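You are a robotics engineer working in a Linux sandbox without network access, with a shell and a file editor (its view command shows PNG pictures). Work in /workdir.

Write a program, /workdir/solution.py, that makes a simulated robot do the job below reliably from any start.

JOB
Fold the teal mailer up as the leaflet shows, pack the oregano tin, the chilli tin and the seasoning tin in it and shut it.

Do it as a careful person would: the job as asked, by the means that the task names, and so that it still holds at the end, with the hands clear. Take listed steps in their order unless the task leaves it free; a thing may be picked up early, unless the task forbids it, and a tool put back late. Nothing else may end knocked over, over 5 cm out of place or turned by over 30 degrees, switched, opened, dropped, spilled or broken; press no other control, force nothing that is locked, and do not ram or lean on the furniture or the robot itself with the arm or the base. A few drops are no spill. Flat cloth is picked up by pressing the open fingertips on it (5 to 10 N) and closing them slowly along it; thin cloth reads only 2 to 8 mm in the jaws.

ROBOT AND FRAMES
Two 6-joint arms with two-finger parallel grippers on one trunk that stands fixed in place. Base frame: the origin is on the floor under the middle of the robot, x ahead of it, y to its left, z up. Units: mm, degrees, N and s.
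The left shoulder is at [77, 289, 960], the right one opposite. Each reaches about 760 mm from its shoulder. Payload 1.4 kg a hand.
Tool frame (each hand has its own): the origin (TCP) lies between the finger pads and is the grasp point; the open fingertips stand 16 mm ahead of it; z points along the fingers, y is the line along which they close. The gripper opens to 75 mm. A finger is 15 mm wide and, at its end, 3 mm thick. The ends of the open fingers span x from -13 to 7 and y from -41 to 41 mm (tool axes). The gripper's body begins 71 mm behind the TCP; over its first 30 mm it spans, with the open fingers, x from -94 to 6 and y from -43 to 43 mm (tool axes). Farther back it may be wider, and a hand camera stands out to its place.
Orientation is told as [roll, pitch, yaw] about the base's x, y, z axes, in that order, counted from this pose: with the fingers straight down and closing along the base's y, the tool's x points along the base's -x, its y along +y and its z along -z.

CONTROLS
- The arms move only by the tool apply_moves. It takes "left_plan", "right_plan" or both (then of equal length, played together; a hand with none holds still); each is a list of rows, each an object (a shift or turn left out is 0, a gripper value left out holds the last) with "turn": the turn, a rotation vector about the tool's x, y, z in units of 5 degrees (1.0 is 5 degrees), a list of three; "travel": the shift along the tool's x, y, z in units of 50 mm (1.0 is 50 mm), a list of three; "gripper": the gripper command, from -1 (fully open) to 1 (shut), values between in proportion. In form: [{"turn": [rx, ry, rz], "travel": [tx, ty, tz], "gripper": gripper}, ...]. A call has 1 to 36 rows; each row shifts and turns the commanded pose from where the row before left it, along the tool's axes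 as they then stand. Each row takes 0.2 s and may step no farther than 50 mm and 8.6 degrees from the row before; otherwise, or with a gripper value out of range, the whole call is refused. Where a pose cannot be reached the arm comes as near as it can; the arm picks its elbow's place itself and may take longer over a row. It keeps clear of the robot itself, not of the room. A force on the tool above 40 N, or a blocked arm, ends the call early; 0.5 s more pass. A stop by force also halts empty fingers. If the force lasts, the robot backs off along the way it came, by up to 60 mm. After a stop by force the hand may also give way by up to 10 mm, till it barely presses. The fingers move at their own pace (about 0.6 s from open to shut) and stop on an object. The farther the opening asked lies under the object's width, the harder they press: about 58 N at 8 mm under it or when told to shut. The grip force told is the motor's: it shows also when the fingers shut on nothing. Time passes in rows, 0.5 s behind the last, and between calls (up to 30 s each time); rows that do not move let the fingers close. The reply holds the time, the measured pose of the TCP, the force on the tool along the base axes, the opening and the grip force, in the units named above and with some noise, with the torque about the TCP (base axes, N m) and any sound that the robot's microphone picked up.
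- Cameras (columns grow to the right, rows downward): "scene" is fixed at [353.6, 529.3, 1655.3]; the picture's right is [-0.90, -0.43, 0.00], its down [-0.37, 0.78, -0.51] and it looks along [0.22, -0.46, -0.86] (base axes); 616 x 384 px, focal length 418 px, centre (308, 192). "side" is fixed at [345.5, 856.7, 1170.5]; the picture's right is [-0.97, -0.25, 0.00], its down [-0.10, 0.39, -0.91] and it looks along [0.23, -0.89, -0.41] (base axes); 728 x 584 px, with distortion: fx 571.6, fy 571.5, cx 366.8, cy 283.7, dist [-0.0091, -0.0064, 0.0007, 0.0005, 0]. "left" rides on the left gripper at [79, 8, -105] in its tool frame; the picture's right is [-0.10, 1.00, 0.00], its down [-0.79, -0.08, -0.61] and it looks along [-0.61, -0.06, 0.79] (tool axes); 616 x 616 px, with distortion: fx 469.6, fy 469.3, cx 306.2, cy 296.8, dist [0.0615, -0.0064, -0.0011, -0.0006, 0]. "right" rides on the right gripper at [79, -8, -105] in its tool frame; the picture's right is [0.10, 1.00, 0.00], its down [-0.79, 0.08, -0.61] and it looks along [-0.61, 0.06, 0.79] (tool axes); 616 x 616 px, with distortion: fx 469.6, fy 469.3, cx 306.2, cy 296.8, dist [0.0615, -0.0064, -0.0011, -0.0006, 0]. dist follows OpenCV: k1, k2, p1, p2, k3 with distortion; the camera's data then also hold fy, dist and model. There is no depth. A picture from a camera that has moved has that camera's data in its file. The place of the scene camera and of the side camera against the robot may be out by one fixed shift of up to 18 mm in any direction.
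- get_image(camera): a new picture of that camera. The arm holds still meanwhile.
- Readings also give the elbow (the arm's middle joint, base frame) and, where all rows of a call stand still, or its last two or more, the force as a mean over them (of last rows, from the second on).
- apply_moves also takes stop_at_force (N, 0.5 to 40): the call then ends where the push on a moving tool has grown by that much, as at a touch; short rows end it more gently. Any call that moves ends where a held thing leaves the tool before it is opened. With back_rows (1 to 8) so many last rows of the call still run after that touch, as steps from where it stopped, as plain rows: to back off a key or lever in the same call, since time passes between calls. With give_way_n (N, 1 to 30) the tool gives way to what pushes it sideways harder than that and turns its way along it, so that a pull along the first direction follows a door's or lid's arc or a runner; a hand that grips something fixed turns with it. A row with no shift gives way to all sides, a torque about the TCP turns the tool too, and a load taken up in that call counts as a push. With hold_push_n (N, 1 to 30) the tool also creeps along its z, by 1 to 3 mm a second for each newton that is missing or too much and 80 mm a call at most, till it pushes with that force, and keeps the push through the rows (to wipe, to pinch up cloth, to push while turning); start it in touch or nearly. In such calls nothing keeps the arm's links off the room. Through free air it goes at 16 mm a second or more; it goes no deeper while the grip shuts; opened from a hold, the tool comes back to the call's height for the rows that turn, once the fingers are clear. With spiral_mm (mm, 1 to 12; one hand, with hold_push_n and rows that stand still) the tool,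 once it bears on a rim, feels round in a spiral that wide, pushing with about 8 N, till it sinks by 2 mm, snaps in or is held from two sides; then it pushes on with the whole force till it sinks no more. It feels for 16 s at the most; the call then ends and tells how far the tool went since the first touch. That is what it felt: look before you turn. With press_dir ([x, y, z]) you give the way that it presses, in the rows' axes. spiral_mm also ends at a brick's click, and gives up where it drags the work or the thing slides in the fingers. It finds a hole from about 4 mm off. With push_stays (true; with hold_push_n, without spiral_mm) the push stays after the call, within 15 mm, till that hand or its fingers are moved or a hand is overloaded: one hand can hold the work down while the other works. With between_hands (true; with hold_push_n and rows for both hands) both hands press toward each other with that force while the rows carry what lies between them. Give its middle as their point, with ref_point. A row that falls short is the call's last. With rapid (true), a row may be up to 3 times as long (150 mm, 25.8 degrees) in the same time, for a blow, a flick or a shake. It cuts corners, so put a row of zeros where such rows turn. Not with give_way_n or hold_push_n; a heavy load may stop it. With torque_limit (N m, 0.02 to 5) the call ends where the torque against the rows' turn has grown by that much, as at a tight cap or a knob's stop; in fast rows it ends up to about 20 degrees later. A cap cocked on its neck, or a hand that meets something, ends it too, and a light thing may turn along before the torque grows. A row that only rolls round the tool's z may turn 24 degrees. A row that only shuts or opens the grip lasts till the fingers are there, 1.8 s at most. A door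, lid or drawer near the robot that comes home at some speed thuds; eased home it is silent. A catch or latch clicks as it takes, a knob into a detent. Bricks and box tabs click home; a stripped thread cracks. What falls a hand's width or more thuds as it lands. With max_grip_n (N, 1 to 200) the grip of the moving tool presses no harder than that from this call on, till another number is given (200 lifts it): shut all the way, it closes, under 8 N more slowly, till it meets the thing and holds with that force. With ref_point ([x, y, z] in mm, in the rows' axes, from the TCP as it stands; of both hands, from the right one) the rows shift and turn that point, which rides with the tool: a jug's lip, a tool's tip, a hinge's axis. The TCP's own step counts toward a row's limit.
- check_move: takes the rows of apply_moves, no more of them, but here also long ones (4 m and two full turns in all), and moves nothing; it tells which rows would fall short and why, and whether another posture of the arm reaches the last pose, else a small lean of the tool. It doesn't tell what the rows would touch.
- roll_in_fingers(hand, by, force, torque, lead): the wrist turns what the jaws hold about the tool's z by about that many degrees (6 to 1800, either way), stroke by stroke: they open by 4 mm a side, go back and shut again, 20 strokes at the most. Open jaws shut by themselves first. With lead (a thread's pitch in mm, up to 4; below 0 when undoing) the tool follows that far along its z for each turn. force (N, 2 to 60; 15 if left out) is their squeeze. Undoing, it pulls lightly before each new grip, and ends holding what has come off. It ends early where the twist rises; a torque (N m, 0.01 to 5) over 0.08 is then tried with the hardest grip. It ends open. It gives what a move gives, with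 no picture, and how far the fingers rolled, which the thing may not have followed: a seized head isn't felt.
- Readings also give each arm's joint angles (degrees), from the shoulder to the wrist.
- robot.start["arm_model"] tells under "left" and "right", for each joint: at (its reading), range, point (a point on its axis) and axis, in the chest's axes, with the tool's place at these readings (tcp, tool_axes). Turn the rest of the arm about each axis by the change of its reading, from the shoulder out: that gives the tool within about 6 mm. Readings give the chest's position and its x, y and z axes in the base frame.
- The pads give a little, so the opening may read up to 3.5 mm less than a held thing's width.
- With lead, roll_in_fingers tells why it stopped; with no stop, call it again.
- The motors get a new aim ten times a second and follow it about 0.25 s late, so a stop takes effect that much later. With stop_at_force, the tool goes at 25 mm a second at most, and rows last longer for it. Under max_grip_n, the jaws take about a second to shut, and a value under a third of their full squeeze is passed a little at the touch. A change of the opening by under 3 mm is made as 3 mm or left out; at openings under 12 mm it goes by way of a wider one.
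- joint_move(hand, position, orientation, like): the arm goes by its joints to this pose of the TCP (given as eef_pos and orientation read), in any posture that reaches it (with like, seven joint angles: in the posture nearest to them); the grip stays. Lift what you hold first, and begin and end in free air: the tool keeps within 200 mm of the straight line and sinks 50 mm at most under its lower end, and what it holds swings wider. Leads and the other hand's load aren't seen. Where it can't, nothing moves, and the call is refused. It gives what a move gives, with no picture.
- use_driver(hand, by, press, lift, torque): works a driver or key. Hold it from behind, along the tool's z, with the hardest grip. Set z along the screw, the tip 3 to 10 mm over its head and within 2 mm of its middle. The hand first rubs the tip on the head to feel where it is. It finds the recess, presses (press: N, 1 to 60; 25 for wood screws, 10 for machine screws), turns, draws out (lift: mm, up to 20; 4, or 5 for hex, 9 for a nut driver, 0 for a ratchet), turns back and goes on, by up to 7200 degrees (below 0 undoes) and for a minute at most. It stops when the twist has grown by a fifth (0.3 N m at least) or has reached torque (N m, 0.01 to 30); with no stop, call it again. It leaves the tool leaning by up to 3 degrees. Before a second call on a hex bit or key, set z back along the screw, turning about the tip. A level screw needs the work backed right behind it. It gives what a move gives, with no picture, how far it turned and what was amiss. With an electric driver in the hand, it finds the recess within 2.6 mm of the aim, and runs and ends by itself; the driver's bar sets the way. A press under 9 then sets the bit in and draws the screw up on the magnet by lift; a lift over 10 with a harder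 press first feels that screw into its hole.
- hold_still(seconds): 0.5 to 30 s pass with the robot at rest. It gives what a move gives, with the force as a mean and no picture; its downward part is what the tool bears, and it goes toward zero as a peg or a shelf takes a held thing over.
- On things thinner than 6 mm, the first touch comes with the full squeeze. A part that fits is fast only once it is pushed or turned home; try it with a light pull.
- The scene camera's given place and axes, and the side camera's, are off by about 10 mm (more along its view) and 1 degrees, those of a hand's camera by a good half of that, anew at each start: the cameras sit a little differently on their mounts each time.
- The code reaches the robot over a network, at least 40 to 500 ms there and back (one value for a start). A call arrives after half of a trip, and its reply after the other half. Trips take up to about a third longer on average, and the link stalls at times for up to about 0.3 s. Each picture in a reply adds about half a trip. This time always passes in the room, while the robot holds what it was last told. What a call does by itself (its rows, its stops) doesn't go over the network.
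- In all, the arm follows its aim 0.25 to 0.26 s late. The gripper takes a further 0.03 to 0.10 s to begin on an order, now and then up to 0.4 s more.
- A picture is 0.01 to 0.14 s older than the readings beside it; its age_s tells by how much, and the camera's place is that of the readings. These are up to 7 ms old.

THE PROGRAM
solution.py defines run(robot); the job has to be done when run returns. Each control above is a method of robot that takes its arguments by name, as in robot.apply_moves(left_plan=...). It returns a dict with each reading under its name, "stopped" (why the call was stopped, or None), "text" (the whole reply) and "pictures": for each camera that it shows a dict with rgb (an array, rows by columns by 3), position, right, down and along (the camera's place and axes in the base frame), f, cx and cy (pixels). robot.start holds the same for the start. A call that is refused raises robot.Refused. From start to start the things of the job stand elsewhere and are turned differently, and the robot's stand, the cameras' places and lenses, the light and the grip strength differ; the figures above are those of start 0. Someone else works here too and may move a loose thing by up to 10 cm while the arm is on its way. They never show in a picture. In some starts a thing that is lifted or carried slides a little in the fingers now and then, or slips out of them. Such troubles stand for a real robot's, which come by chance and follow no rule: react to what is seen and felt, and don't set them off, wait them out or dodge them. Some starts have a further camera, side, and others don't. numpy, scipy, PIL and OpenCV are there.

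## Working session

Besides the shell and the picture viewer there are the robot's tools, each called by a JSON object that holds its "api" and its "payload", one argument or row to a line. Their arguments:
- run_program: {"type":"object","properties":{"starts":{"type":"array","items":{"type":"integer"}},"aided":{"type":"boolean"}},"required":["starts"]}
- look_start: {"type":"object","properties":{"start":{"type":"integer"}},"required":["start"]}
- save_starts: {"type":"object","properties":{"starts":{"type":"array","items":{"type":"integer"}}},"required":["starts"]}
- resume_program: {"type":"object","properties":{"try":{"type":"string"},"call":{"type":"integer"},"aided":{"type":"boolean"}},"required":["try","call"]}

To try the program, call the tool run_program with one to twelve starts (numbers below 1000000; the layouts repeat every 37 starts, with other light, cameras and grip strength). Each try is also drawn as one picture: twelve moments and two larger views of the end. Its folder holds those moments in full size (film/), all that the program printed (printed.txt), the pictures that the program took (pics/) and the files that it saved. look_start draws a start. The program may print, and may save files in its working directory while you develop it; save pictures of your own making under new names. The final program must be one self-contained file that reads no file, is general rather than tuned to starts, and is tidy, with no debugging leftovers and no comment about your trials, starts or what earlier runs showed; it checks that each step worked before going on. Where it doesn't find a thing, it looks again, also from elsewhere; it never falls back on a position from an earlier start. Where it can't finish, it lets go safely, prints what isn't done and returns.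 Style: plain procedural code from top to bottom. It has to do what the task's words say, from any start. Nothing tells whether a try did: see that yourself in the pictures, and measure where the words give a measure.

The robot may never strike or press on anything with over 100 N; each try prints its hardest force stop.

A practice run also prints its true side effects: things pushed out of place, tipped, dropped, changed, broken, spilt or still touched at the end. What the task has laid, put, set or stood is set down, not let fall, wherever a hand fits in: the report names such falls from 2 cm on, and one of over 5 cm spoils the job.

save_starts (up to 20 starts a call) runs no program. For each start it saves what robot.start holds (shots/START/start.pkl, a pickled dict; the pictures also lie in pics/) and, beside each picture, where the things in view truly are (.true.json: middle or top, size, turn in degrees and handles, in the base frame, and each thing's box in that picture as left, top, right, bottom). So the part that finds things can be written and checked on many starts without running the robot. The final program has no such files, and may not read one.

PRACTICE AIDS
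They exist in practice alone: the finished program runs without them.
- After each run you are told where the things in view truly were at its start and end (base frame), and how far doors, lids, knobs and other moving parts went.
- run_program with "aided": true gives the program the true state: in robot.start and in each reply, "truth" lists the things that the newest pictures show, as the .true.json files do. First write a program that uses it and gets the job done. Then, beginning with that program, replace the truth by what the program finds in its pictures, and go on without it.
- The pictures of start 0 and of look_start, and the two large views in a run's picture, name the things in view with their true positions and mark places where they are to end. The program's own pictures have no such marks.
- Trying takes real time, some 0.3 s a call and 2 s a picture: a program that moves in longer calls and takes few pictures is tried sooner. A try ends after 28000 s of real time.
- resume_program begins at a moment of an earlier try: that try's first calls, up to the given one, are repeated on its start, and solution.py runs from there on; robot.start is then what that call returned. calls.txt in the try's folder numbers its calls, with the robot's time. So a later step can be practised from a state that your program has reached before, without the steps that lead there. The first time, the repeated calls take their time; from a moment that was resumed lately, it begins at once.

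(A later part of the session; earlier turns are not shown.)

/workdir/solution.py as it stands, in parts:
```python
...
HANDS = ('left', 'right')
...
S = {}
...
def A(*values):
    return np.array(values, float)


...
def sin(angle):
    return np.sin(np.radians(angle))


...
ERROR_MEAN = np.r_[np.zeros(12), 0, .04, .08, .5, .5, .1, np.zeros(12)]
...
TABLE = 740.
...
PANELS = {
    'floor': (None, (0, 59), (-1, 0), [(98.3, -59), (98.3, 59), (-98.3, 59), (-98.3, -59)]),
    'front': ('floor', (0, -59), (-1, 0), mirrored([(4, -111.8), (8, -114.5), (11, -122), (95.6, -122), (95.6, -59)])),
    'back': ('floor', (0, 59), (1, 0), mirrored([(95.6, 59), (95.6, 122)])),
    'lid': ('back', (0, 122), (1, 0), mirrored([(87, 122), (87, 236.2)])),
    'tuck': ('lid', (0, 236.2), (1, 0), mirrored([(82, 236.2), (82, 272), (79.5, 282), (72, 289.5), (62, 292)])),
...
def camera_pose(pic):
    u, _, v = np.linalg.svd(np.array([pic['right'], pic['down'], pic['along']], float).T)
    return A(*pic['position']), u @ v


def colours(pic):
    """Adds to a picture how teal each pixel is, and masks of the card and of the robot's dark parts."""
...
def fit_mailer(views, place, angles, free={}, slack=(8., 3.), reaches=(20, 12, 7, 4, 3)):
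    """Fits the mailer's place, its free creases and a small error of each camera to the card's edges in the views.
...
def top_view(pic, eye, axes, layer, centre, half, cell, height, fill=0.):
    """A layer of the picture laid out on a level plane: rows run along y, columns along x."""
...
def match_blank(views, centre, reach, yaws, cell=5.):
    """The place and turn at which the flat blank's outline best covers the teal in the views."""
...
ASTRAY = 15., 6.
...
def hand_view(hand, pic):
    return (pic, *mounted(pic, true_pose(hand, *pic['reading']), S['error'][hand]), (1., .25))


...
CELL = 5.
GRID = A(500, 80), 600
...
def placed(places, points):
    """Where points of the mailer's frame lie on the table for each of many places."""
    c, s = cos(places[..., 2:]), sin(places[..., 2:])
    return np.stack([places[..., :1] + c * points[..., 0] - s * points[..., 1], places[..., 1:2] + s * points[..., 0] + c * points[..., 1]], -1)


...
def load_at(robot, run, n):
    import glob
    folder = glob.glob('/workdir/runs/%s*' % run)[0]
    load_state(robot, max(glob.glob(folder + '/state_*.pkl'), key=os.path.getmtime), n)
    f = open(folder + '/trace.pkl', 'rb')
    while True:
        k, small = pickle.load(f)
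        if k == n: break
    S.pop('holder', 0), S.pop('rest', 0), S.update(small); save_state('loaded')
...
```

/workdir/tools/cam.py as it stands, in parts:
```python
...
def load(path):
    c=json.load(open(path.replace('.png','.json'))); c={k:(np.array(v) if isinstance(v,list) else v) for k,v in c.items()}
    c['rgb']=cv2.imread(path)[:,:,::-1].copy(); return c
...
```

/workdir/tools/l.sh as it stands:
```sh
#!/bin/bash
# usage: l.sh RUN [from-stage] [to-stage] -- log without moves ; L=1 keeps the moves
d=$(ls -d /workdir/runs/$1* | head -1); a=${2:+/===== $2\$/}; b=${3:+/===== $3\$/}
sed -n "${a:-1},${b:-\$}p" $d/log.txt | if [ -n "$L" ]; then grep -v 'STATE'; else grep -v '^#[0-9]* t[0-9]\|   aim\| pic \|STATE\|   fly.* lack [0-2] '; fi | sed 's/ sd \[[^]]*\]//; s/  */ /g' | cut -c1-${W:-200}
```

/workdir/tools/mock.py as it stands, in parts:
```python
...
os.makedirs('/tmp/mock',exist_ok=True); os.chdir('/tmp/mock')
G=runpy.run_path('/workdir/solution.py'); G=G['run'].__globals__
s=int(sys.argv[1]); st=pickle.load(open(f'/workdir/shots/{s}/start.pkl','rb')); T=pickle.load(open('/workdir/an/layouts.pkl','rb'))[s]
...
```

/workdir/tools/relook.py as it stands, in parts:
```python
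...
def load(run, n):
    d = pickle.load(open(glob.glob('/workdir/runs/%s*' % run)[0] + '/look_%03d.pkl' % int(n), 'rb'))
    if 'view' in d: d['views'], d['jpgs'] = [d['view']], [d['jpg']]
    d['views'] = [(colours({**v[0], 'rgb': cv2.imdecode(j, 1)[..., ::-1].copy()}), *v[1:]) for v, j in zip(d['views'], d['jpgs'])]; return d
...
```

View /workdir/runs/076_start156/film.png

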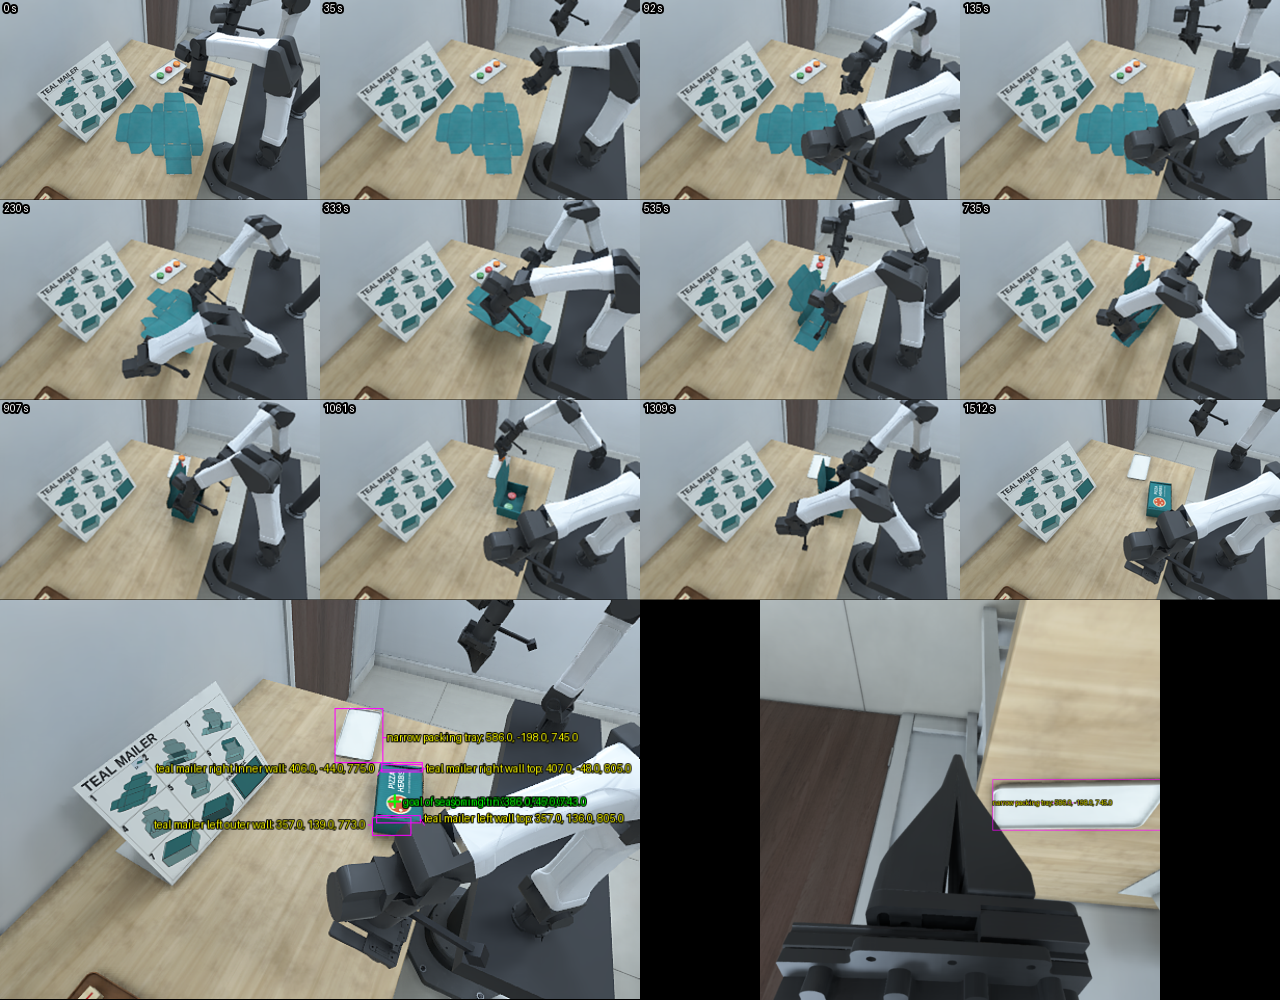

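```bash
cd /workdir && sed -n 140,275p runs/076_start156/log.txt | grep -v STATE | sed 's/ sd \[[^]]*\]//; s/  */ /g' | cut -c1-190; cat tools/fits.py
```

```text
#128 t315 L[-55.2 120.6 279. ] F[3. 2. 2.] w0.0 g46 | 
#129 look 295/326 m264 [ 0.8 -0.2 -0. ] back=81(0.6) lid=-15(1.0) tuck=-2(0.8) back ear L=-10(5.0) back ear R=-10(5.0) | 
#130 t319 R[-33.4 -25.3 27.5] F[ 0. 0. -2.] w0.0 g40 | 
OK back #130 163s wait 280 cpu 28
===== front
#131 t322 R[ -32. -165.6 28.1] F[1. 1. 1.] w0.0 g39 | 
#132 t327 L[-36.2 92.4 254.7] F[-5. 1. -4.] w0.0 g46 | 
#133 t329 L[-35.8 91.3 207.8] F[2. 1. 2.] w0.0 g45 | 
#134 t333 L[-35.3 192.5 162.7] F[-0. -1. 2.] w0.0 g46 | 
#135 look 67/76 m153 [ 0.6 -0.2 0.1] floor=9(0.5) back=69(1.8) lid=-15(2.0) | 
#136 t335 R[ -31.5 -107.4 6.8] F[-2. -2. 1.] w0.0 g40 | 
#137 t339 L[-34.2 91.2 253.6] F[-2. 1. -3.] w0.0 g45 | 
#138 t342 L[-36.6 12.1 63.2] F[-2. -0. 1.] w0.0 g46 | 
#139 t345 L[-33.9 12.5 -0.6] F[ 1. 1. 18.] w0.0 g46 | 
#140 t346 L[-33.8 11.8 -0.5] F[ 0. -0. 15.] w0.0 g46 R[ -30.7 -109.4 4.6] F[ 0. -2. -7.] w0.0 g40 | 
 aim [ -30. -104.3 14.3] f 3.3 lag 12.4 [ 0.8 5.9 11. ]
#141 t347 L[-34.2 11. -0.4] F[-0. 3. 18.] w0.0 g46 R[ -30.8 -106.5 14. ] F[-0. -4. -7.] w0.0 g40 | 
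 aim [ -30. -101.1 22.7] f 4.7 lag 12.5 [ 1. 6.7 10.6]
#142 t348 L[-34.1 10.6 -0.3] F[-0. 3. 15.] w0.0 g46 R[-31.1 -91.3 36.9] F[ 4. -2. -6.] w0.0 g39 | 
 aim [-30. -96.2 30.3] f 6.1 lag -5.3 [ 1.4 -3.4 -4. ]
#143 t349 L[-33.8 10.5 -0.3] F[ 2. 2. 17.] w0.0 g46 R[-30.7 -87.1 39.9] F[-1. -4. -6.] w0.0 g40 | 
 aim [-30. -90. 36.9] f 5.7 lag -1.7 [ 1. -1.6 -0.7]
#144 t350 L[-34. 10.2 -0.3] F[-3. 4. 16.] w0.0 g46 R[-31.1 -77.9 45.5] F[-1. -5. -3.] w0.0 g40 | 
 aim [-30. -82.7 42.2] f 5.9 lag -3.5 [ 1.5 -3.4 -1.2]
#145 t352 L[-34. 10.2 -0.3] F[-0. 4. 18.] w0.0 g45 R[-30.9 -69.3 48.3] F[-3. -8. 0.] w0.0 g40 | 
 aim [-30. -74.5 46. ] f 5.8 lag -3.8 [ 1.4 -3.8 -0.4]
#146 t353 L[-34. 10.2 -0.3] F[-1. 4. 15.] w0.0 g47 R[-31. -62.9 50.3] F[-2. -5. 0.] w0.0 g40 | 
 aim [-30. -65.7 48.1] f 5.7 lag -1.7 [ 1.4 -1.6 -0.7]
#147 t354 L[-33.8 10. -0.2] F[ 3. 3. 17.] w0.0 g46 R[-30.6 -54. 50.9] F[-1. -4. -0.] w0.0 g40 | 
 aim [-30. -56.7 48.5] f 5.9 lag -1.7 [ 1.1 -1.8 -1.3]
#148 t355 L[-33.9 10. -0.2] F[ 2. 3. 18.] w0.0 g46 R[-25.4 -43.5 48.9] F[ 1. -3. 2.] w0.0 g40 | 
 aim [-30. -47.8 47.2] f 6.1 lag -3.2 [-4.1 -3.8 -1.2]
#149 t356 L[-34.1 10.2 -0.4] F[-2. 3. 16.] w0.0 g46 R[-29.3 -40.1 40.1] F[ 1. -4. 2.] w0.0 g39 | 
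 aim [-30. -39.2 44.2] f 6.1 lag -1.0 [-0.3 1.1 4.1]
#150 t357 L[-33.9 10.3 -0.3] F[-2. 3. 17.] w0.0 g45 R[-29.6 -30.1 33.6] F[-4. -9. 6.] w0.0 g39 | 
 aim [-30. -29.5 38.2] f 7.0 lag -2.2 [0.1 0.5 3.7]
#151 t358 L[-34. 10.1 -0.3] F[-1. 3. 16.] w0.0 g46 R[-29.5 -27. 31. ] F[-3. -7. 7.] w0.0 g40 | 
 aim [-30. -26.9 36. ] f 8.4 lag -2.9 [-0.1 -0.3 3.6]
#152 t359 L[-34.3 9.5 -0.4] F[-5. 4. 17.] w0.0 g46 R[-29.6 -25.8 28.7] F[-4. -9. 7.] w0.0 g40 | 
 aim [-30. -24.5 33.6] f 9.7 lag -2.1 [0.1 0.6 3.1]
#153 t361 L[-34.2 9.6 -0.3] F[-1. 4. 15.] w0.0 g46 R[-29.9 -24.1 27.2] F[ 3. -4. 8.] w0.0 g39 | 
 aim [-30. -22.3 31. ] f 11.2 lag -0.8 [0.4 0.9 1.6]
#154 t362 L[-33.8 9.5 -0.1] F[ 3. 3. 15.] w0.0 g46 R[-29.8 -23.5 24.9] F[ -2. -11. 12.] w0.0 g40 | 
 aim [-30. -20.3 28.3] f 12.9 lag 0.5 [0.2 1.9 0.5]
#155 t363 L[-34. 9.6 -0.3] F[ 2. 4. 19.] w0.0 g46 R[-30.4 -22.6 23.2] F[ -2. -10. 13.] w0.0 g40 | 
 aim [-30. -18.5 25.5] f 14.8 lag 2.2 [ 0.8 2.4 -1.3]
#157 t380 L[-34.1 12.2 -0.6] F[ 1. 2. 18.] w0.0 g46 R[ -32.3 -164.2 32. ] F[ 3. 2. -3.] w0.0 g40 | 
#158 t382 L[-35.6 10.9 88.1] F[ 0. -0. -1.] w0.0 g46 | 
 fly right size 45 lack 0 ends [53.5 5.2] ['park', 'raise_front_wall', 'run']
#159 t388 R[ -0.3 -547.2 184. ] F[2. 1. 0.] w0.0 g40 | 
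#160 t392 L[-55.8 0.9 215.3] F[-3. 1. -4.] w0.0 g46 | 
#162 t396 L[-25.3 28.7 206.2] F[-6. -2. -2.] w0.0 g46 | 
#163 look 218/248 m304 [-0.9 1.6 0.4] front=88(0.4) back=70(0.7) lid=-15(1.0) front ear L=-6(5.0) front ear R=-13(0.7) | 
OK front #163 87s wait 360 cpu 34
===== sideR
#164 t401 L[-29.8 -62.6 100.5] F[-0. 1. 0.] w40.0 g0 | 
#165 look 54/64 m91 [-0. -0.5 0. ] | 
#166 t406 L[-28.4 -60.1 40.6] F[-1. 1. 3.] w2.5 g60 | 
make_way left 0 [470. 135. -11.] 14.0 way 14.0 [0. 0.] take_hold
#167 t408 R[ -2.7 -547.3 183.9] F[ 2. -1. 1.] w0.0 g39 | 
#168 t410 L[-27.2 -59.6 42.8] F[-2. 1. 0.] w2.5 g60 | 
#169 t414 L[ 22.9 -49.8 44.1] F[-4. 1. 1.] w2.5 g60 | 
#170 t416 L[-28.5 -60.1 40. ] F[-4. -0. 3.] w2.5 g60 | 
#171 t422 R[ 98.6 -154.4 232.1] F[7. 0. 1.] w0.0 g40 | 
#173 t425 R[ 93.6 -158.1 246.9] F[14. 2. 2.] w0.0 g40 | 
#174 look 291/331 m532 [-1.8 -1.6 0.1] back=70(1.1) lid=-15(3.0) | 
#175 t428 L[-26.3 -58. 40.6] F[-1. 0. 1.] w2.5 g60 | 
#176 t430 L[-28.2 -56.3 88.2] F[-6. 2. -2.] w33.5 g0 | 
#177 t433 L[-62.4 -58.9 96. ] F[ 3. -2. -0.] w39.5 g0 | 
#178 look 77/109 m84 [0. 0.3 0. ] | 
#179 t438 L[-61.7 -58.8 39.4] F[ 0. -0. 1.] w2.5 g60 | 
make_way right 0 [425. 135. -74.] 14.0 way 14.0 [30. 60.] fold_ear
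#180 t445 R[ -59.4 -552.5 182.9] F[-1. 2. 2.] w0.0 g39 | 
#181 t447 L[-61.8 -58.9 40.1] F[-0. -0. -2.] w2.5 g60 | 
#182 t454 L[-121.2 26.3 41.9] F[-2. 1. -0.] w2.5 g59 | 
#183 t456 L[-62.8 -55.4 39.5] F[-1. 0. 2.] w2.5 g60 | 
#184 t462 R[121.8 -51.7 239.6] F[ 6. -8. -4.] w0.0 g40 | 
#186 t465 R[ 97.5 -10.6 216.8] F[ 1. -1. 0.] w0.0 g40 | 
#187 look 293/316 m171 [-0.5 0.2 0.8] back=71(0.5) lid=-18(1.1) | 
#188 t468 L[-63.8 -59.4 37.2] F[-2. -1. 14.] w2.5 g60 | 
 fly right size 45 lack 0 ends [38.3 62.3] ['hover', 'fold_ear', 'fold_ears']
#189 t478 R[183.4 -91. 98.1] F[-1. -2. 1.] w0.0 g40 | 
#190 t480 L[-64.2 -60.4 37.2] F[-1. -1. 15.] w2.5 g60 R[120.2 -90.7 26.8] F[ 2. -9. 1.] w0.0 g38 | 
#191 t482 L[-64.3 -61.2 37.2] F[-2. -0. 14.] w2.5 g60 R[128.2 -65.8 28.9] F[-1. -2. 3.] w0.0 g39 | 
 aim [134.6 -66.5 24.2] f 0.9 lag -2.9 [ 1.6 -3. -3.4]
#192 t483 L[-63.9 -60.7 37.3] F[-1. -0. 14.] w2.5 g60 R[130.9 -58. 27.9] F[ 0. -5. 1.] w0.0 g40 | 
 aim [134.7 -54.3 24.6] f 0.5 lag 2.2 [ 2.9 3. -2.7]
#193 t484 L[-63.6 -60.6 37.3] F[-2. 1. 15.] w2.5 g60 R[130.5 -46. 26.7] F[ 1. -12. 0.] w0.0 g40 | 
 aim [131.2 -42.6 25. ] f 1.2 lag 1.8 [ 3.9 4.4 -2. ]
#194 t485 L[-63.5 -61. 37.8] F[-4. 1. 13.] w2.5 g60 R[127.6 -31. 25.3] F[-0. -7. 2.] w0.0 g40 | 
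 aim [124.4 -32.5 25.4] f 1.9 lag -1.6 [ 1.6 -0.6 -0.3]
#195 t486 L[-63.2 -60.3 37.6] F[-2. 1. 16.] w2.5 g60 R[119.8 -22.7 24.2] F[ 2. -13. 3.] w0.0 g39 | 
 aim [114.8 -25. 25.7] f 1.9 lag -0.4 [ 0.1 -0.9 1.1]
#196 t487 L[-63.3 -60.2 37.6] F[-3. 0. 13.] w2.5 g60 R[108.2 -19.1 24.6] F[ 2. -15. 0.] w0.0 g40 | 
 aim [103.4 -20.6 25.8] f 2.1 lag 0.0 [-0. 0.1 0.4]
#197 t488 L[-63.4 -60.1 37.7] F[-2. -2. 12.] w2.5 g60 R[ 93.7 -19.5 24.2] F[-1. 8. -2.] w0.0 g39 | 
 aim [ 91.3 -19.9 25.8] f 2.5 lag -2.2 [2.1 1.2 1.2]
#198 t489 L[-63.5 -59.5 37.8] F[-1. -1. 15.] w2.5 g60 R[ 83.7 -24.7 21.2] F[-0. 6. -0.] w0.0 g40 | 
 aim [ 79.4 -22.9 25.7] f 2.4 lag -2.2 [0.1 4.5 4.4]
#199 t490 L[-64.1 -58.9 37.6] F[-2. -2. 15.] w2.5 g60 R[ 75.5 -32.9 17.8] F[ 0. 6. -2.] w0.0 g40 | 
 aim [ 69.1 -29.2 25.5] f 2.3 lag -3.2 [-2.7 7.2 6.8]
#200 t492 L[-64.4 -58.6 37.6] F[-1. 0. 15.] w2.5 g60 R[ 67.9 -41. 18.1] F[ 0. 3. -1.] w0.0 g39 | 
 aim [ 61.1 -38.4 25.2] f 2.0 lag -4.5 [-3.2 6.6 6.1]
#202 t501 L[-63.9 -59.8 37.3] F[-1. 0. 14.] w2.5 g60 R[192.2 -27.7 89.9] F[-0. 11. -2.] w0.0 g39 | 
#203 t505 R[130.3 -33. 189.3] F[ 0. 13. 1.] w0.0 g39 | 
#205 t509 R[142.2 -1. 216.2] F[1. 5. 0.] w0.0 g39 | 
#206 look 280/297 m321 [ 0.4 -0.8 0.1] back=71(0.6) lid=-17(1.2) front ear R=91(0.7) back ear R=-7(1.3) | 
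make_way right 1 [425. 135. -95.] 14.0 way 14.0 [0. 0.] fold_ear
#207 t517 R[ 471.1 -286.6 184.4] F[1. 2. 1.] w0.0 g39 | 
#208 t520 L[-62.5 -58.3 42.9] F[ 0. 2. -1.] w2.5 g60 | 
#209 t523 L[-77. -33.1 44.6] F[-0. -4. 1.] w2.5 g60 | 
#210 t526 L[-60.3 -57.2 39.1] F[-2. 5. 2.] w2.5 g60 | 
#211 t531 R[157.9 -18.6 228.5] F[ 5. -12. -4.] w0.0 g40 | 
#213 t535 R[119.7 16.1 206.2] F[ 2. -5. -1.] w0.0 g40 | 
#214 look 322/337 m226 [ 0.3 -1.3 -0.2] back=70(0.6) lid=-15(0.9) | 
#215 t538 L[-64.9 -57.3 37.1] F[-0. -2. 16.] w2.5 g60 | 
#216 t541 R[188.7 88.1 96.2] F[-1. 5. 0.] w0.0 g40 | 
#217 t543 L[-62.8 -57.2 37.4] F[ 1. 1. 13.] w2.5 g60 R[122.8 88. 27.8] F[ 2. -4. 1.] w0.0 g39 | 
#218 t545 L[-63.2 -57.1 37.1] F[-0. -1. 14.] w2.5 g60 R[131.3 66. 19.9] F[ 1. -2. -1.] w0.0 g40 | 
 aim [131.6 66. 24.2] f 0.9 lag -4.7 [0.6 4.9 4.2]
#219 t546 L[-62.9 -57.6 37. ] F[-2. -2. 15.] w2.5 g60 R[133.9 61.5 23.4] F[-1. 5. -2.] w0.0 g40 | 
 aim [131.8 54.7 24.6] f 0.2 lag 3.2 [-0.7 -3.1 1.6]
#220 t547 L[-63. -57.3 37.3] F[-0. -1. 13.] w2.5 g60 R[130.6 50. 24.3] F[-1. 6. -2.] w0.0 g39 | 
 aim [128.5 43.9 25. ] f 1.1 lag 2.1 [-1.1 -1.8 1.5]
#221 t548 L[-62.7 -57.4 37.4] F[-1. -1. 14.] w2.5 g60 R[122.4 36.9 26. ] F[-1. 6. -2.] w0.0 g40 | 
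 aim [122.2 34.6 25.3] f 1.8 lag -2.2 [1.9 1.2 0.6]
#222 t549 L[-62.6 -57.4 37.4] F[-1. 0. 12.] w2.5 g60 R[115.3 29.8 27.3] F[-2. 7. -4.] w0.0 g40 | 
 aim [113.4 27.6 25.6] f 1.7 lag -1.5 [0.9 1.4 0.1]
#223 t550 L[-62.5 -57.4 37.3] F[-2. 1. 16.] w2.5 g60 R[104.4 26. 28.2] F[-2. 5. -2.] w0.0 g40 | 
 aim [102.9 23.6 25.7] f 1.7 lag -2.5 [ 2.4 0.9 -0.9]
#224 t552 L[-62.2 -58. 37.5] F[-0. 2. 11.] w2.5 g60 R[93.1 26.4 29.3] F[-1. 2. -1.] w0.0 g40 | 
 aim [91.7 22.9 25.7] f 1.6 lag -3.3 [ 3.2 -1. -1.3]
#225 t553 L[-62.2 -58. 37.4] F[-2. 4. 14.] w2.5 g60 R[81.4 26.1 27.7] F[ 1. -1. -3.] w0.0 g40 | 
 aim [80.8 25.5 25.6] f 1.3 lag -2.6 [ 2.3 -1.2 -1. ]
import sys,glob,cv2,numpy as np
d=glob.glob('/workdir/runs/%s*'%sys.argv[1])[0]; fs=[f for n in sys.argv[2:] for f in sorted(glob.glob('%s/fit_%03d_*.jpg'%(d,int(n))))]
ims=[cv2.resize(cv2.imread(f)[:500],(440,357),interpolation=cv2.INTER_AREA) for f in fs]
while len(ims)>3 and len(ims)%(2 if len(ims)==4 else 3): ims.append(0*ims[0])
k=2 if len(ims)==4 else 3
cv2.imwrite('/workdir/view/a.png',np.vstack([np.hstack(ims[i:i+k]) for i in range(0,len(ims),k)]))
```

```bash
cd /workdir && python3 -c "
import cv2,numpy as np
d='runs/076_start156/'
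ims=[cv2.resize(cv2.imread(d+f),(500,500)) for f in ('map.png','fit_163_0.jpg','fit_163_1.jpg','fit_174_0.jpg','fit_174_1.jpg','fit_187_0.jpg')]
cv2.imwrite('view/a.png',np.vstack([np.hstack(ims[:3]),np.hstack(ims[3:])]))"
```

```text
(no output)
```

View /workdir/view/a.png

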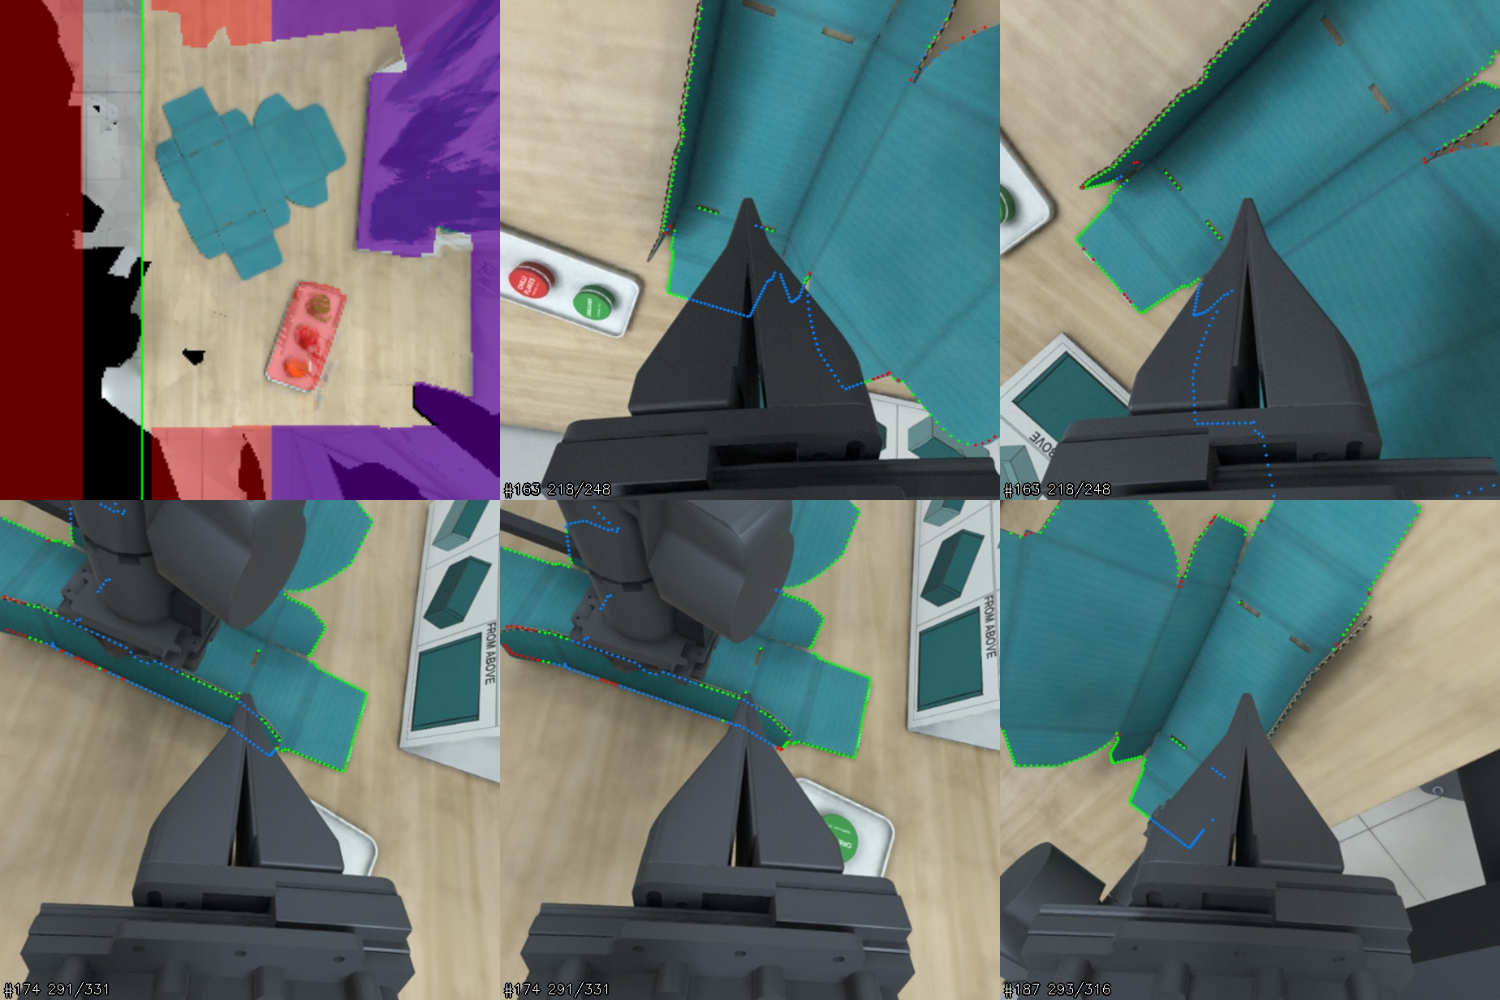

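```bash
cd /workdir && cat > an/tray.py <<'E'
import sys,pickle,glob,cv2,numpy as np,os
os.chdir('/tmp'); exec(open('/workdir/solution.py').read())
d=glob.glob('/workdir/runs/076_start156')[0]
S.update(pickle.load(open(d+'/state_front.pkl','rb')))
tr={}
f=open(d+'/trace.pkl','rb')
try:
    while 1:
        k,s=pickle.load(f); tr[k]=s
except EOFError: pass
ims=[]
for n in (163,174,187,206,214,233):
    L=pickle.load(open(d+'/look_%03d.pkl'%n,'rb'))
    out=[]
    for v,j in zip(L['views'],L['jpgs']):
        pic=dict(v[0]); pic['rgb']=cv2.imdecode(j,1)[...,::-1]
        out.append(top_view(pic,v[1],v[2],pic['rgb'][...,::-1],(520,0),330,1.5,TABLE+4))
    im=np.uint8(out[0]).copy()
    P=lambda xy:np.int32((xy-A(520,0)+330)/1.5)
    m=np.uint8(S['room'][0]<0)
    for c in cv2.findContours(m,cv2.RETR_LIST,cv2.CHAIN_APPROX_NONE)[0]:
        cv2.polylines(im,[P(c[:,0]*CELL+GRID[0]-GRID[1])],True,(0,0,255),1)
    if n==174:
        a,b=tr[181]['place'],A(425,135,-74)
        for s in np.linspace(0,1,15):
            pl=a+s*(b-a)+A(30,60,0)*sin(180*s)
            cv2.polylines(im,[P(placed(pl,np.array(PANELS['inner R'][3])))],True,(255,0,0),1)
    im=im[::-1].copy(); cv2.putText(im,str(n),(5,20),0,.7,(0,255,255),2); ims.append(im)
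cv2.imwrite('/workdir/view/a.png',np.vstack([np.hstack(ims[:3]),np.hstack(ims[3:])]))
for n in (168,169,170,180,181,182,183): print(n,tr[n]['place'])
E
python3 an/tray.py
```

```text
168 [417.4 134.9 -12. ]
169 [470. 135. -11.]
170 [469.7 133.9 -10.9]
180 [468.2 132.1 -11.1]
181 [468.2 132.1 -11.1]
182 [425. 135. -74.]
183 [429.4 137.9 -73. ]
```

View /workdir/view/a.png

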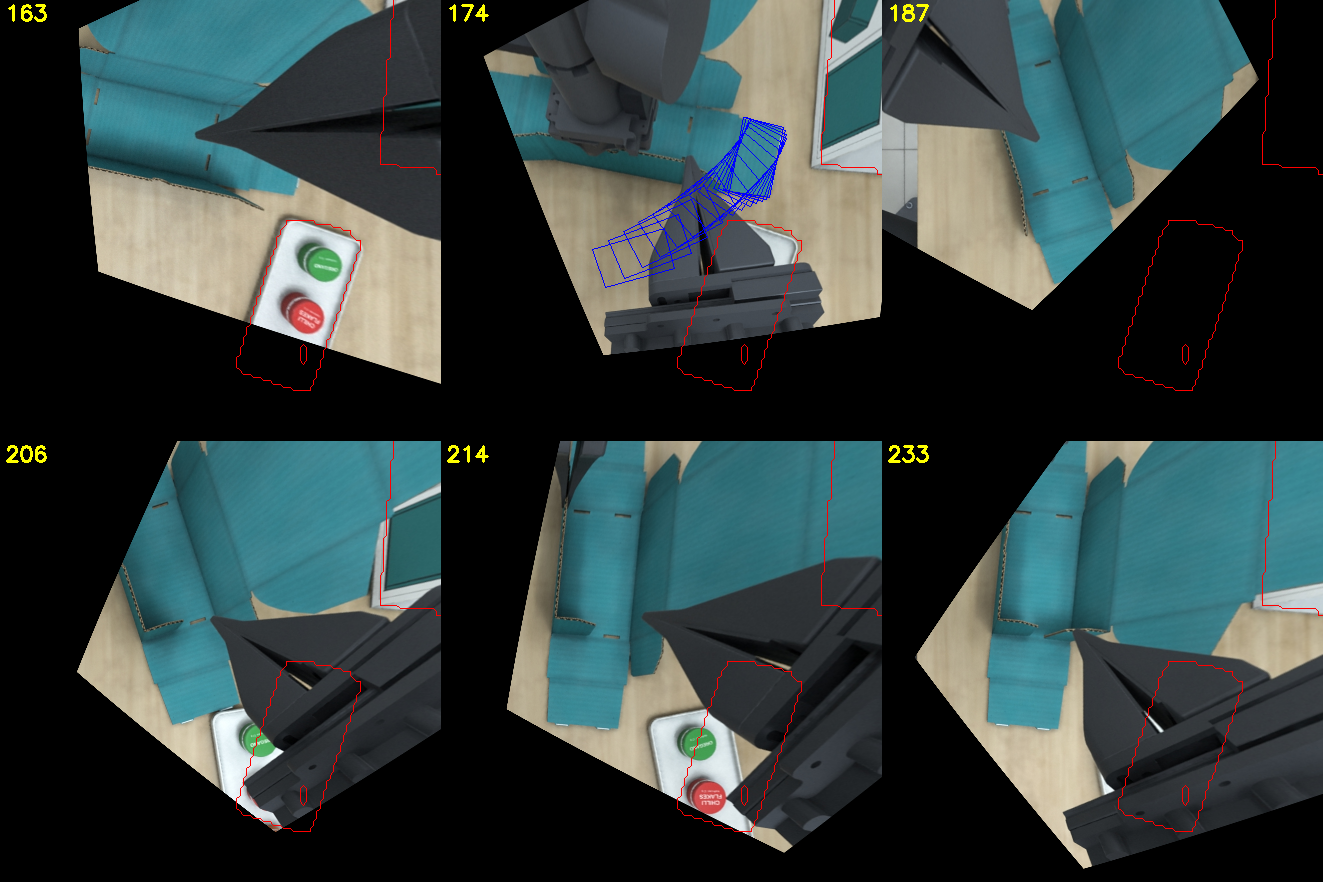

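```bash
cd /workdir && W=170 tools/l.sh 076_start161 "" layout | head -120; grep -n "stopped" runs/076_start157/log.txt | cut -c1-300
```

```text
===== bearings
blank [ 362.6 131.3 -130.2] 86 200 
blank [ 361.4 128.6 -130.7] 82 200 
blank [ 363.4 127. -130.2] 100 203 
blank [ 364.5 126.3 -129.8] 112 206 
blank [ 361.7 128.2 -130.6] 84 201 
blank [ 365.5 126.2 -129.5] 110 202 
FAILED bearings GiveUp('the blank is not found') | 
===== bearings
blank [ 368.4 124.3 -129. ] 172 209 
cal left 11 [0.4 0.6 0.7 0.8 1.2 1. 0.7 0.8 0.3 5.5 0.8] [126, 64, 117, 165, 197, 68, 118, 120, 181, 105, 159] 
 [ 0.04 -0.6 -0.06 -4. -0.14 0.86 -0. 0. -0. -0.01 -0. -0. -0. 0.03 0.18 0.01 0.55 0.1 -30.59 46.59 1.37 0.56 -0.32 -4.78 -4.19 -0.17 -4.4 -0.45 -0.77 -1.21]
cal right 10 [0.5 0.9 0.4 0.7 0.9 0.4 0.7 0.7 0.5 0.4] [142, 98, 184, 109, 120, 174, 72, 179, 127, 109] 
 [-0. 0.24 0.09 -0.58 -1.45 -0.71 -0.01 -0. -0. -0. -0.01 0. 0. 0.06 0.07 0.47 0.57 0.1 15.87 -2.02 -2.25 0.04 -1.33 -0.08 -7.07 -4.2 -0.01 -0.05 0.01 -0.47]
#104 look 124/125 m62 [ 0.5 -0.1 -0. ] | 
oregano tin [ 429. -208.] 0.79 None
chilli tin [ 506. -199.] 0.80 None
seasoning tin [ 583. -189.] 0.65 None
OK bearings #118 181s wait 164 cpu 14
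===== layout
345:#277 t673 L[-61.9 -57.7  39.8] F[-1. -0. -0.] w2.5 g60 R[ 88.7 -19.2   6.9] F[ 1. -1. -0.] w20.6 g7 |  stopped in row 4 (right hand): the held thing left the tool; the commanded pose is now the measured one
346:#278 t674 L[-63.  -57.7  39.7] F[-0. -0. -0.] w2.5 g60 R[ 93.7 -18.4   7.1] F[ 0. -0. -1.] w11.1 g4 |  stopped in row 3 (right hand): the held thing left the tool; the commanded pose is now the measured one
354:#286 t694 L[-61.9 -57.7  40. ] F[-0. -1. -2.] w2.5 g60 R[ 94.3 -23.4   2.3] F[-4.  2. -0.] w9.3 g6 |  heard: click, click stopped in row 10 (right hand): the force on the tool passed its limit at 40 N (the readings are from after the stop); the commanded pose is now the measured one
489:#381 t899 L[-86.9 -20.5   5. ] F[-0.  0. -1.] w21.1 g7 R[ 95.8 -16.1  39.5] F[ 0.  1. -1.] w8.7 g60 |  stopped in row 4 (left hand): the held thing left the tool; the commanded pose is now the measured one
490:#382 t900 L[-91.2 -19.5   5.6] F[ 0. -1.  1.] w11.7 g3 R[ 96.7 -15.1  39.7] F[-1.  0. -0.] w8.7 g60 |  stopped in row 3 (left hand): the held thing left the tool; the commanded pose is now the measured one
```

```bash
cd /workdir && ls runs/076_start161/pics | head -30; cat runs/076_start161/pics/$(ls runs/076_start161/pics | grep json | sed -n 6p); grep -h "^blank" runs/07[126]*/log.txt | cut -c1-60; grep -n "def find_blank" -A18 src/d_place.py
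```

```text
000_left.json
000_left.png
000_right.json
000_right.png
000_scene.json
000_scene.png
000_side.json
000_side.png
001_scene.json
001_scene.png
002_left.json
002_left.png
003_right.json
003_right.png
007_left.json
007_left.png
010_scene.json
010_scene.png
011_left.json
011_left.png
012_right.json
012_right.png
016_left.json
016_left.png
018_scene.json
018_scene.png
019_left.json
019_left.png
020_right.json
020_right.png
{"position": [188.6, 64.2, 1098.4], "right": [0.0999, 0.9949, -0.0052], "down": [0.7884, -0.0759, 0.6105], "along": [0.607, -0.0651, -0.792], "f": 469.6, "cx": 306.2, "cy": 296.8, "fy": 469.3, "dist": [0.0615, -0.0064, -0.0011, -0.0006, 0], "model": "radial", "age_s": 0.035}blank [309.6 146.5 -46.8] 205 216 M[309 145 741] y-46 t0 
blank [408.5 207.9 -89.8] 177 196 M[403 215 741] y-89 t0 
blank [ 454.8   48.  -106.4] 213 229 M[449  67 741] y-105 t0
blank [434.6 229.5 -65.7] 189 210 M[437 240 741] y-65 t0 
blank [408.5 209.7 -65.4] 166 191 M[419 217 741] y-64 t0 
blank [383.1 209.9 -64.1] 198 213 M[380 200 741] y-69 t0 
blank [ 413.6  233.  -113.3] 175 198 M[417 237 741] y-113 t0
blank [ 396.   168.7 -120.1] 180 199 M[403 170 741] y-121 t0
blank [ 329.4  232.4 -113.3] 192 211 M[327 234 741] y-112 t0
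blank [382.5  47.9 -64.8] 217 237 M[379  58 741] y-66 t0 
blank [356.6 164.5 -45.2] 192 211 
blank [396.9 121.4 -91.2] 184 192 
blank [458.2 224.5 -93.3] 236 248 
blank [367.3 251.9 -92.6] 182 199 
blank [372.  203.4 -95.1] 187 200 
blank [349.5 256.1 -77.3] 191 198 
blank [378.9 124.4 -70.2] 182 194 
blank [366.7 300.5 -75. ] 220 248 
blank [383.6 236.3 -71.7] 221 248 
blank [ 376.6   64.  -115.5] 185 207 
blank [ 360.7  156.8 -136.1] 200 208 
blank [ 467.9   59.8 -126.4] 220 247 
blank [414.9 155.1 -91.4] 161 187 
blank [ 426.1  150.6 -117. ] 197 223 
blank [355.9  55.4 -32.8] 160 162 
blank [315.1 147.1 -46.8] 183 196 
blank [399.1 216.5 -89.6] 170 191 
blank [ 451.    51.6 -106.2] 213 237 
blank [440.3 236.1 -66.6] 200 223 
blank [411.  206.8 -65.8] 167 191 
blank [378.6 207.  -65.6] 202 224 
blank [371.6  43.7 -64.4] 170 178 
blank [ 362.6  131.3 -130.2] 86 200 
blank [ 361.4  128.6 -130.7] 82 200 
blank [ 363.4  127.  -130.2] 100 203 
blank [ 364.5  126.3 -129.8] 112 206 
blank [ 361.7  128.2 -130.6] 84 201 
blank [ 365.5  126.2 -129.5] 110 202 
blank [ 368.4  124.3 -129. ] 172 209 
167:def find_blank():
168-    """Finds the flat blank in all cameras, and then more exactly from above."""
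169-    _, x, y, yaw = match_blank([snap(camera) for camera in ('scene', 'left', 'right')], (420, 120), 300, np.arange(-180, 180, 5), 8.)
170-    S['place'] = A(x, y, yaw)
171-    beyond = CELLS[..., 0] > placed(S['place'], card_points({}))[:, 0].max() - 15
172-    set_room(beyond, beyond)
173-    park('right', SHUT)
174-    fly('left', A(min(x, 400) - 20, y, TABLE + 200), tool_axes(lean(X, 5), -X), SHUT)
175-    view = (*snap('left')[:3], (12., 3.))
176-    _, x, y, yaw = match_blank([view], S['place'][:2], 100, yaw + np.arange(-16, 17, 2), 4.)
177-    fit = fit_mailer([view], A(x, y, yaw), {})
178-    S['place'] = fit['place']
179-    LOG('blank', S['place'], fit['good'], fit['seen'], truth_line())
180-    return fit['good'] > max(60, .6 * fit['seen'])
181-
182-
183-def see_blank(hand='left'):
184-    inspect(hand, A(0, 50, 0), Rz(-S['place'][2]) @ A(.25, 0, -1), slack=ASTRAY, distance=400.)
185-
```

```bash
cd /workdir && sed -n 340,362p runs/076_start157/log.txt | cut -c1-200; python3 tools/rolls.py '076'
```

```text
#274 t668 L[-62.7 -58.4  38.5] F[ 0. -2. 14.] w2.5 g60 R[ 82.5 -21.3  36.1] F[ 4. -2.  3.] w32.8 g1 |  
   aim [ 70.2 -22.   28.9] f 3.6 lag 6.5 [ 5.8 -1.4 -8.3]
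#275 t669 L[-62.6 -58.6  38.6] F[-0. -0. 12.] w2.5 g60 R[ 88.2 -21.6  30.8] F[ 8. -2.  4.] w21.0 g2 |  
   aim [ 79.7 -22.   24. ] f 3.5 lag 4.9 [ 4.8 -1.4 -7.3]
#276 t671 L[-63.1 -58.4  38.5] F[ 0. -1. 13.] w2.5 g60 R[ 83.1 -20.2   6. ] F[ 7. -4.  2.] w38.2 g0 |  
#277 t673 L[-61.9 -57.7  39.8] F[-1. -0. -0.] w2.5 g60 R[ 88.7 -19.2   6.9] F[ 1. -1. -0.] w20.6 g7 |  stopped in row 4 (right hand): the held thing left the tool; the commanded pose is now the measur
#278 t674 L[-63.  -57.7  39.7] F[-0. -0. -0.] w2.5 g60 R[ 93.7 -18.4   7.1] F[ 0. -0. -1.] w11.1 g4 |  stopped in row 3 (right hand): the held thing left the tool; the commanded pose is now the measur
#279 t676 L[-63.4 -58.4  38.4] F[-1. -5. 15.] w2.5 g59 R[ 93.4 -19.9   7.5] F[-8.  5. -0.] w8.4 g46 |  
#280 t678 R[ 95.1 -21.3  24.8] F[-3.  3. -2.] w17.4 g0 |  
#281 t681 L[-63.2 -58.3  38.5] F[-1. -1. 14.] w2.5 g60 R[ 93.3 -21.3  26.8] F[-1.  1. -0.] w11.3 g5 |  
#282 t684 L[-63.2 -58.2  38.4] F[-1. -1. 16.] w2.5 g60 R[ 93.9 -21.9  14.4] F[ 1.  0. 14.] w11.7 g8 |  
#283 t686 L[-63.2 -58.2  38.5] F[-0. -1. 14.] w2.5 g60 R[ 92.8 -21.6  16. ] F[ 2. -1.  0.] w11.2 g5 |  
#284 t688 R[ 95.2 -22.8  24.4] F[ 2. -1. -1.] w17.1 g0 |  
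#285 t692 L[-63.1 -58.2  38.5] F[-0. -1. 13.] w2.5 g60 R[ 94.2 -22.4  25.4] F[ 1. -1. -0.] w9.1 g10 |  
#286 t694 L[-61.9 -57.7  40. ] F[-0. -1. -2.] w2.5 g60 R[ 94.3 -23.4   2.3] F[-4.  2. -0.] w9.3 g6 |  heard: click, click stopped in row 10 (right hand): the force on the tool passed its limit at 40 N
#287 t696 L[-62.7 -58.2  38.4] F[-1. -0. 16.] w2.5 g60 R[ 95.1 -23.5   2.5] F[-1.  1. -2.] w9.3 g5 |  
#288 t698 R[ 95.6 -23.8   3. ] F[ 1. -0.  0.] w34.3 g0 |  
#289 t699 L[-62.7 -58.2  38.4] F[-2.  1. 14.] w2.5 g60 R[ 98.6 -25.1  77.9] F[-0.  0. -1.] w34.3 g0 |  
#290 t701 R[ 93.4 -12.8  90.1] F[ 3. -3. -1.] w0.0 g42 |  
#291 t705 L[-62.7 -58.1  38.4] F[-1.  1. 17.] w2.5 g60 R[ 95.  -14.   82.3] F[ 1. -0. -1.] w0.0 g42 |  
OK sideR #291 600s wait 912 cpu 65
STATE sideR call 291
===== sideLTraceback (most recent call last):
  File "/workdir/tools/rolls.py", line 13, in <module>
    mv=[x for x in L[i:k] if re.match(r'#\d+ t',x)]; first=next(j for j,x in enumerate(mv) if re.search('out%s.(89|90)'%s,x))
                                                           ~~~~^^^^^^^^^^^^^^^^^^^^^^^^^^^^^^^^^^^^^^^^^^^^^^^^^^^^^^^^^^^^^^
StopIteration
```

```bash
cd /workdir && cat > an/fb.py <<'E'
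import sys,pickle,glob,cv2,numpy as np,os,json
os.chdir('/tmp'); exec(open('/workdir/solution.py').read())
def load(f):
    pic=json.load(open(f[:-3]+'json')); pic['rgb']=cv2.imread(f)[...,::-1]; return colours(pic)
ims=[]
for d in sorted(glob.glob('/workdir/runs/07[26]_*')):
    S.clear(); S.update(pickle.load(open(d+'/state_bearings.pkl','rb'))); true=S['place'].copy()
    S['error']={h:ERROR_MEAN.copy() for h in HANDS}
    fs=sorted(glob.glob(d+'/pics/*.png'))
    for k,f in enumerate(fs):
        if k>5 and '_scene' in fs[k-3] and '_left' in f and '000_' not in fs[k-3]:
            pic=load(f); eye,axes=camera_pose(pic); pic['mount']=S['mount']['left']; R=axes@pic['mount'][1].T; pic['reading']=eye-R@pic['mount'][0],R
            v=hand_view('left',pic)[:3]
            view=(*v,(12.,3.))
            _,x,y,yaw=match_blank([view],true[:2],100,true[2]+np.arange(-16,17,2),4.)
            a=fit_mailer([view],A(x,y,yaw),{})
            b=fit_mailer([(*v,(25.,5.))],A(x,y,yaw),{},slack=ASTRAY,reaches=(30,20,12,7,4,3))
            c=fit_mailer([(*v,(12.,4.))],A(x,y,yaw),{},slack=(40,6),reaches=(30,20,12,7,4,3))
            print(d[-8:],f[-12:],*['%d/%d %s'%(q['good'],q['seen'],(q['place']-true).round(0)) for q in (a,b,c)])
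E
python3 an/fb.py
```

```text
start113 007_left.png 193/211 [ -8. -10.  -1.] 199/212 [-10. -10.  -1.] 199/212 [15. -6. -0.]
start115 007_left.png 184/192 [-19.  16.  -0.] 184/192 [-20.  17.  -0.] 184/192 [ 0.  8. -1.]
start118 007_left.png 236/248 [-11.   8.   2.] 236/248 [-12.   8.   2.] 236/248 [8. 7. 2.]
start121 007_left.png 181/199 [20. 26.  7.] 179/199 [20. 26.  7.] 180/199 [11. 30.  7.]
start121 062_left.png 187/200 [ 24. -14.   4.] 183/200 [ 25. -15.   4.] 187/200 [ 17. -11.   4.]
start128 007_left.png 190/198 [  1. 104.  -4.] 190/198 [  2. 104.  -4.] 191/198 [-22. 113.  -4.]
start128 064_left.png 182/194 [ 30. -19.   2.] 182/194 [ 31. -20.   2.] 184/194 [10. -9.  2.]
start129 007_left.png 220/248 [ 3. 56. -4.] 220/248 [ 3. 56. -4.] 220/248 [-8. 57. -4.]
start129 062_left.png 221/248 [20. -5. -1.] 221/248 [20. -6. -1.] 221/248 [11.  1. -1.]
start130 007_left.png 186/207 [12.  7.  6.] 186/207 [11.  7.  6.] 186/207 [20.  6.  6.]
start132 007_left.png 200/208 [  4. -27.  -3.] 201/208 [  4. -28.  -3.] 201/208 [  5. -16.  -3.]
start133 007_left.png 221/247 [16. -8. -3.] 217/247 [16. -8. -3.] 217/247 [ 7.  2. -3.]
start135 007_left.png 163/187 [ 7. -7. -2.] 162/188 [ 8. -7. -2.] 162/188 [-3. -5. -2.]
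start148 007_left.png 197/223 [-1. -9. -5.] 197/223 [-2. -9. -5.] 197/223 [ 4. -1. -5.]
start149 007_left.png 160/162 [-24.  16.  -1.] 159/162 [-24.  16.  -1.] 160/162 [-14.   6.  -1.]
start151 007_left.png 186/196 [ 4.  9. -1.] 183/196 [ 4. 10. -1.] 183/196 [ 3.  4. -1.]
start153 007_left.png 170/191 [-1.  5. -1.] 171/191 [-1.  5. -1.] 171/191 [-2.  7. -1.]
start154 007_left.png 213/237 [ 15. -19.  -2.] 214/238 [ 15. -20.  -2.] 213/238 [12. -8. -1.]
start156 007_left.png 199/223 [ 5. -3. -1.] 201/223 [ 5. -3. -1.] 200/223 [-1. -0. -1.]
start157 007_left.png 167/191 [-12.  -9.  -1.] 167/191 [-13. -10.  -1.] 167/191 [-5. -4. -1.]
start159 007_left.png 202/224 [3. 6. 3.] 197/224 [2. 7. 3.] 203/224 [18. -5.  3.]
start160 007_left.png 170/178 [  7. -16.   1.] 169/178 [  8. -16.   1.] 169/178 [-2. -8.  1.]
start161 007_left.png 180/205 [-37.  15.  -3.] 181/205 [-39.  16.  -3.] 182/205 [-6.  6. -3.]
start161 016_left.png 181/206 [-37.  15.  -4.] 181/206 [-39.  15.  -3.] 181/206 [-7.  4. -3.]
start161 024_left.png 77/200 [-51.  24.  -7.] 181/207 [-45.  20.  -5.] 182/207 [-8.  3. -4.]
start161 033_left.png 75/201 [-51.  25.  -7.] 182/207 [-45.  20.  -5.] 182/207 [-8.  2. -4.]
start161 042_left.png 52/194 [-53.  31.  -8.] 181/205 [-45.  24.  -5.] 181/205 [-8.  3. -4.]
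start161 051_left.png 179/205 [-29.  16.  -1.] 180/205 [-30.  16.  -2.] 180/205 [-6.  7. -2.]
start161 062_left.png 75/200 [-52.  25.  -7.] 183/210 [-45.  20.  -5.] 184/210 [-8.  2. -4.]
```

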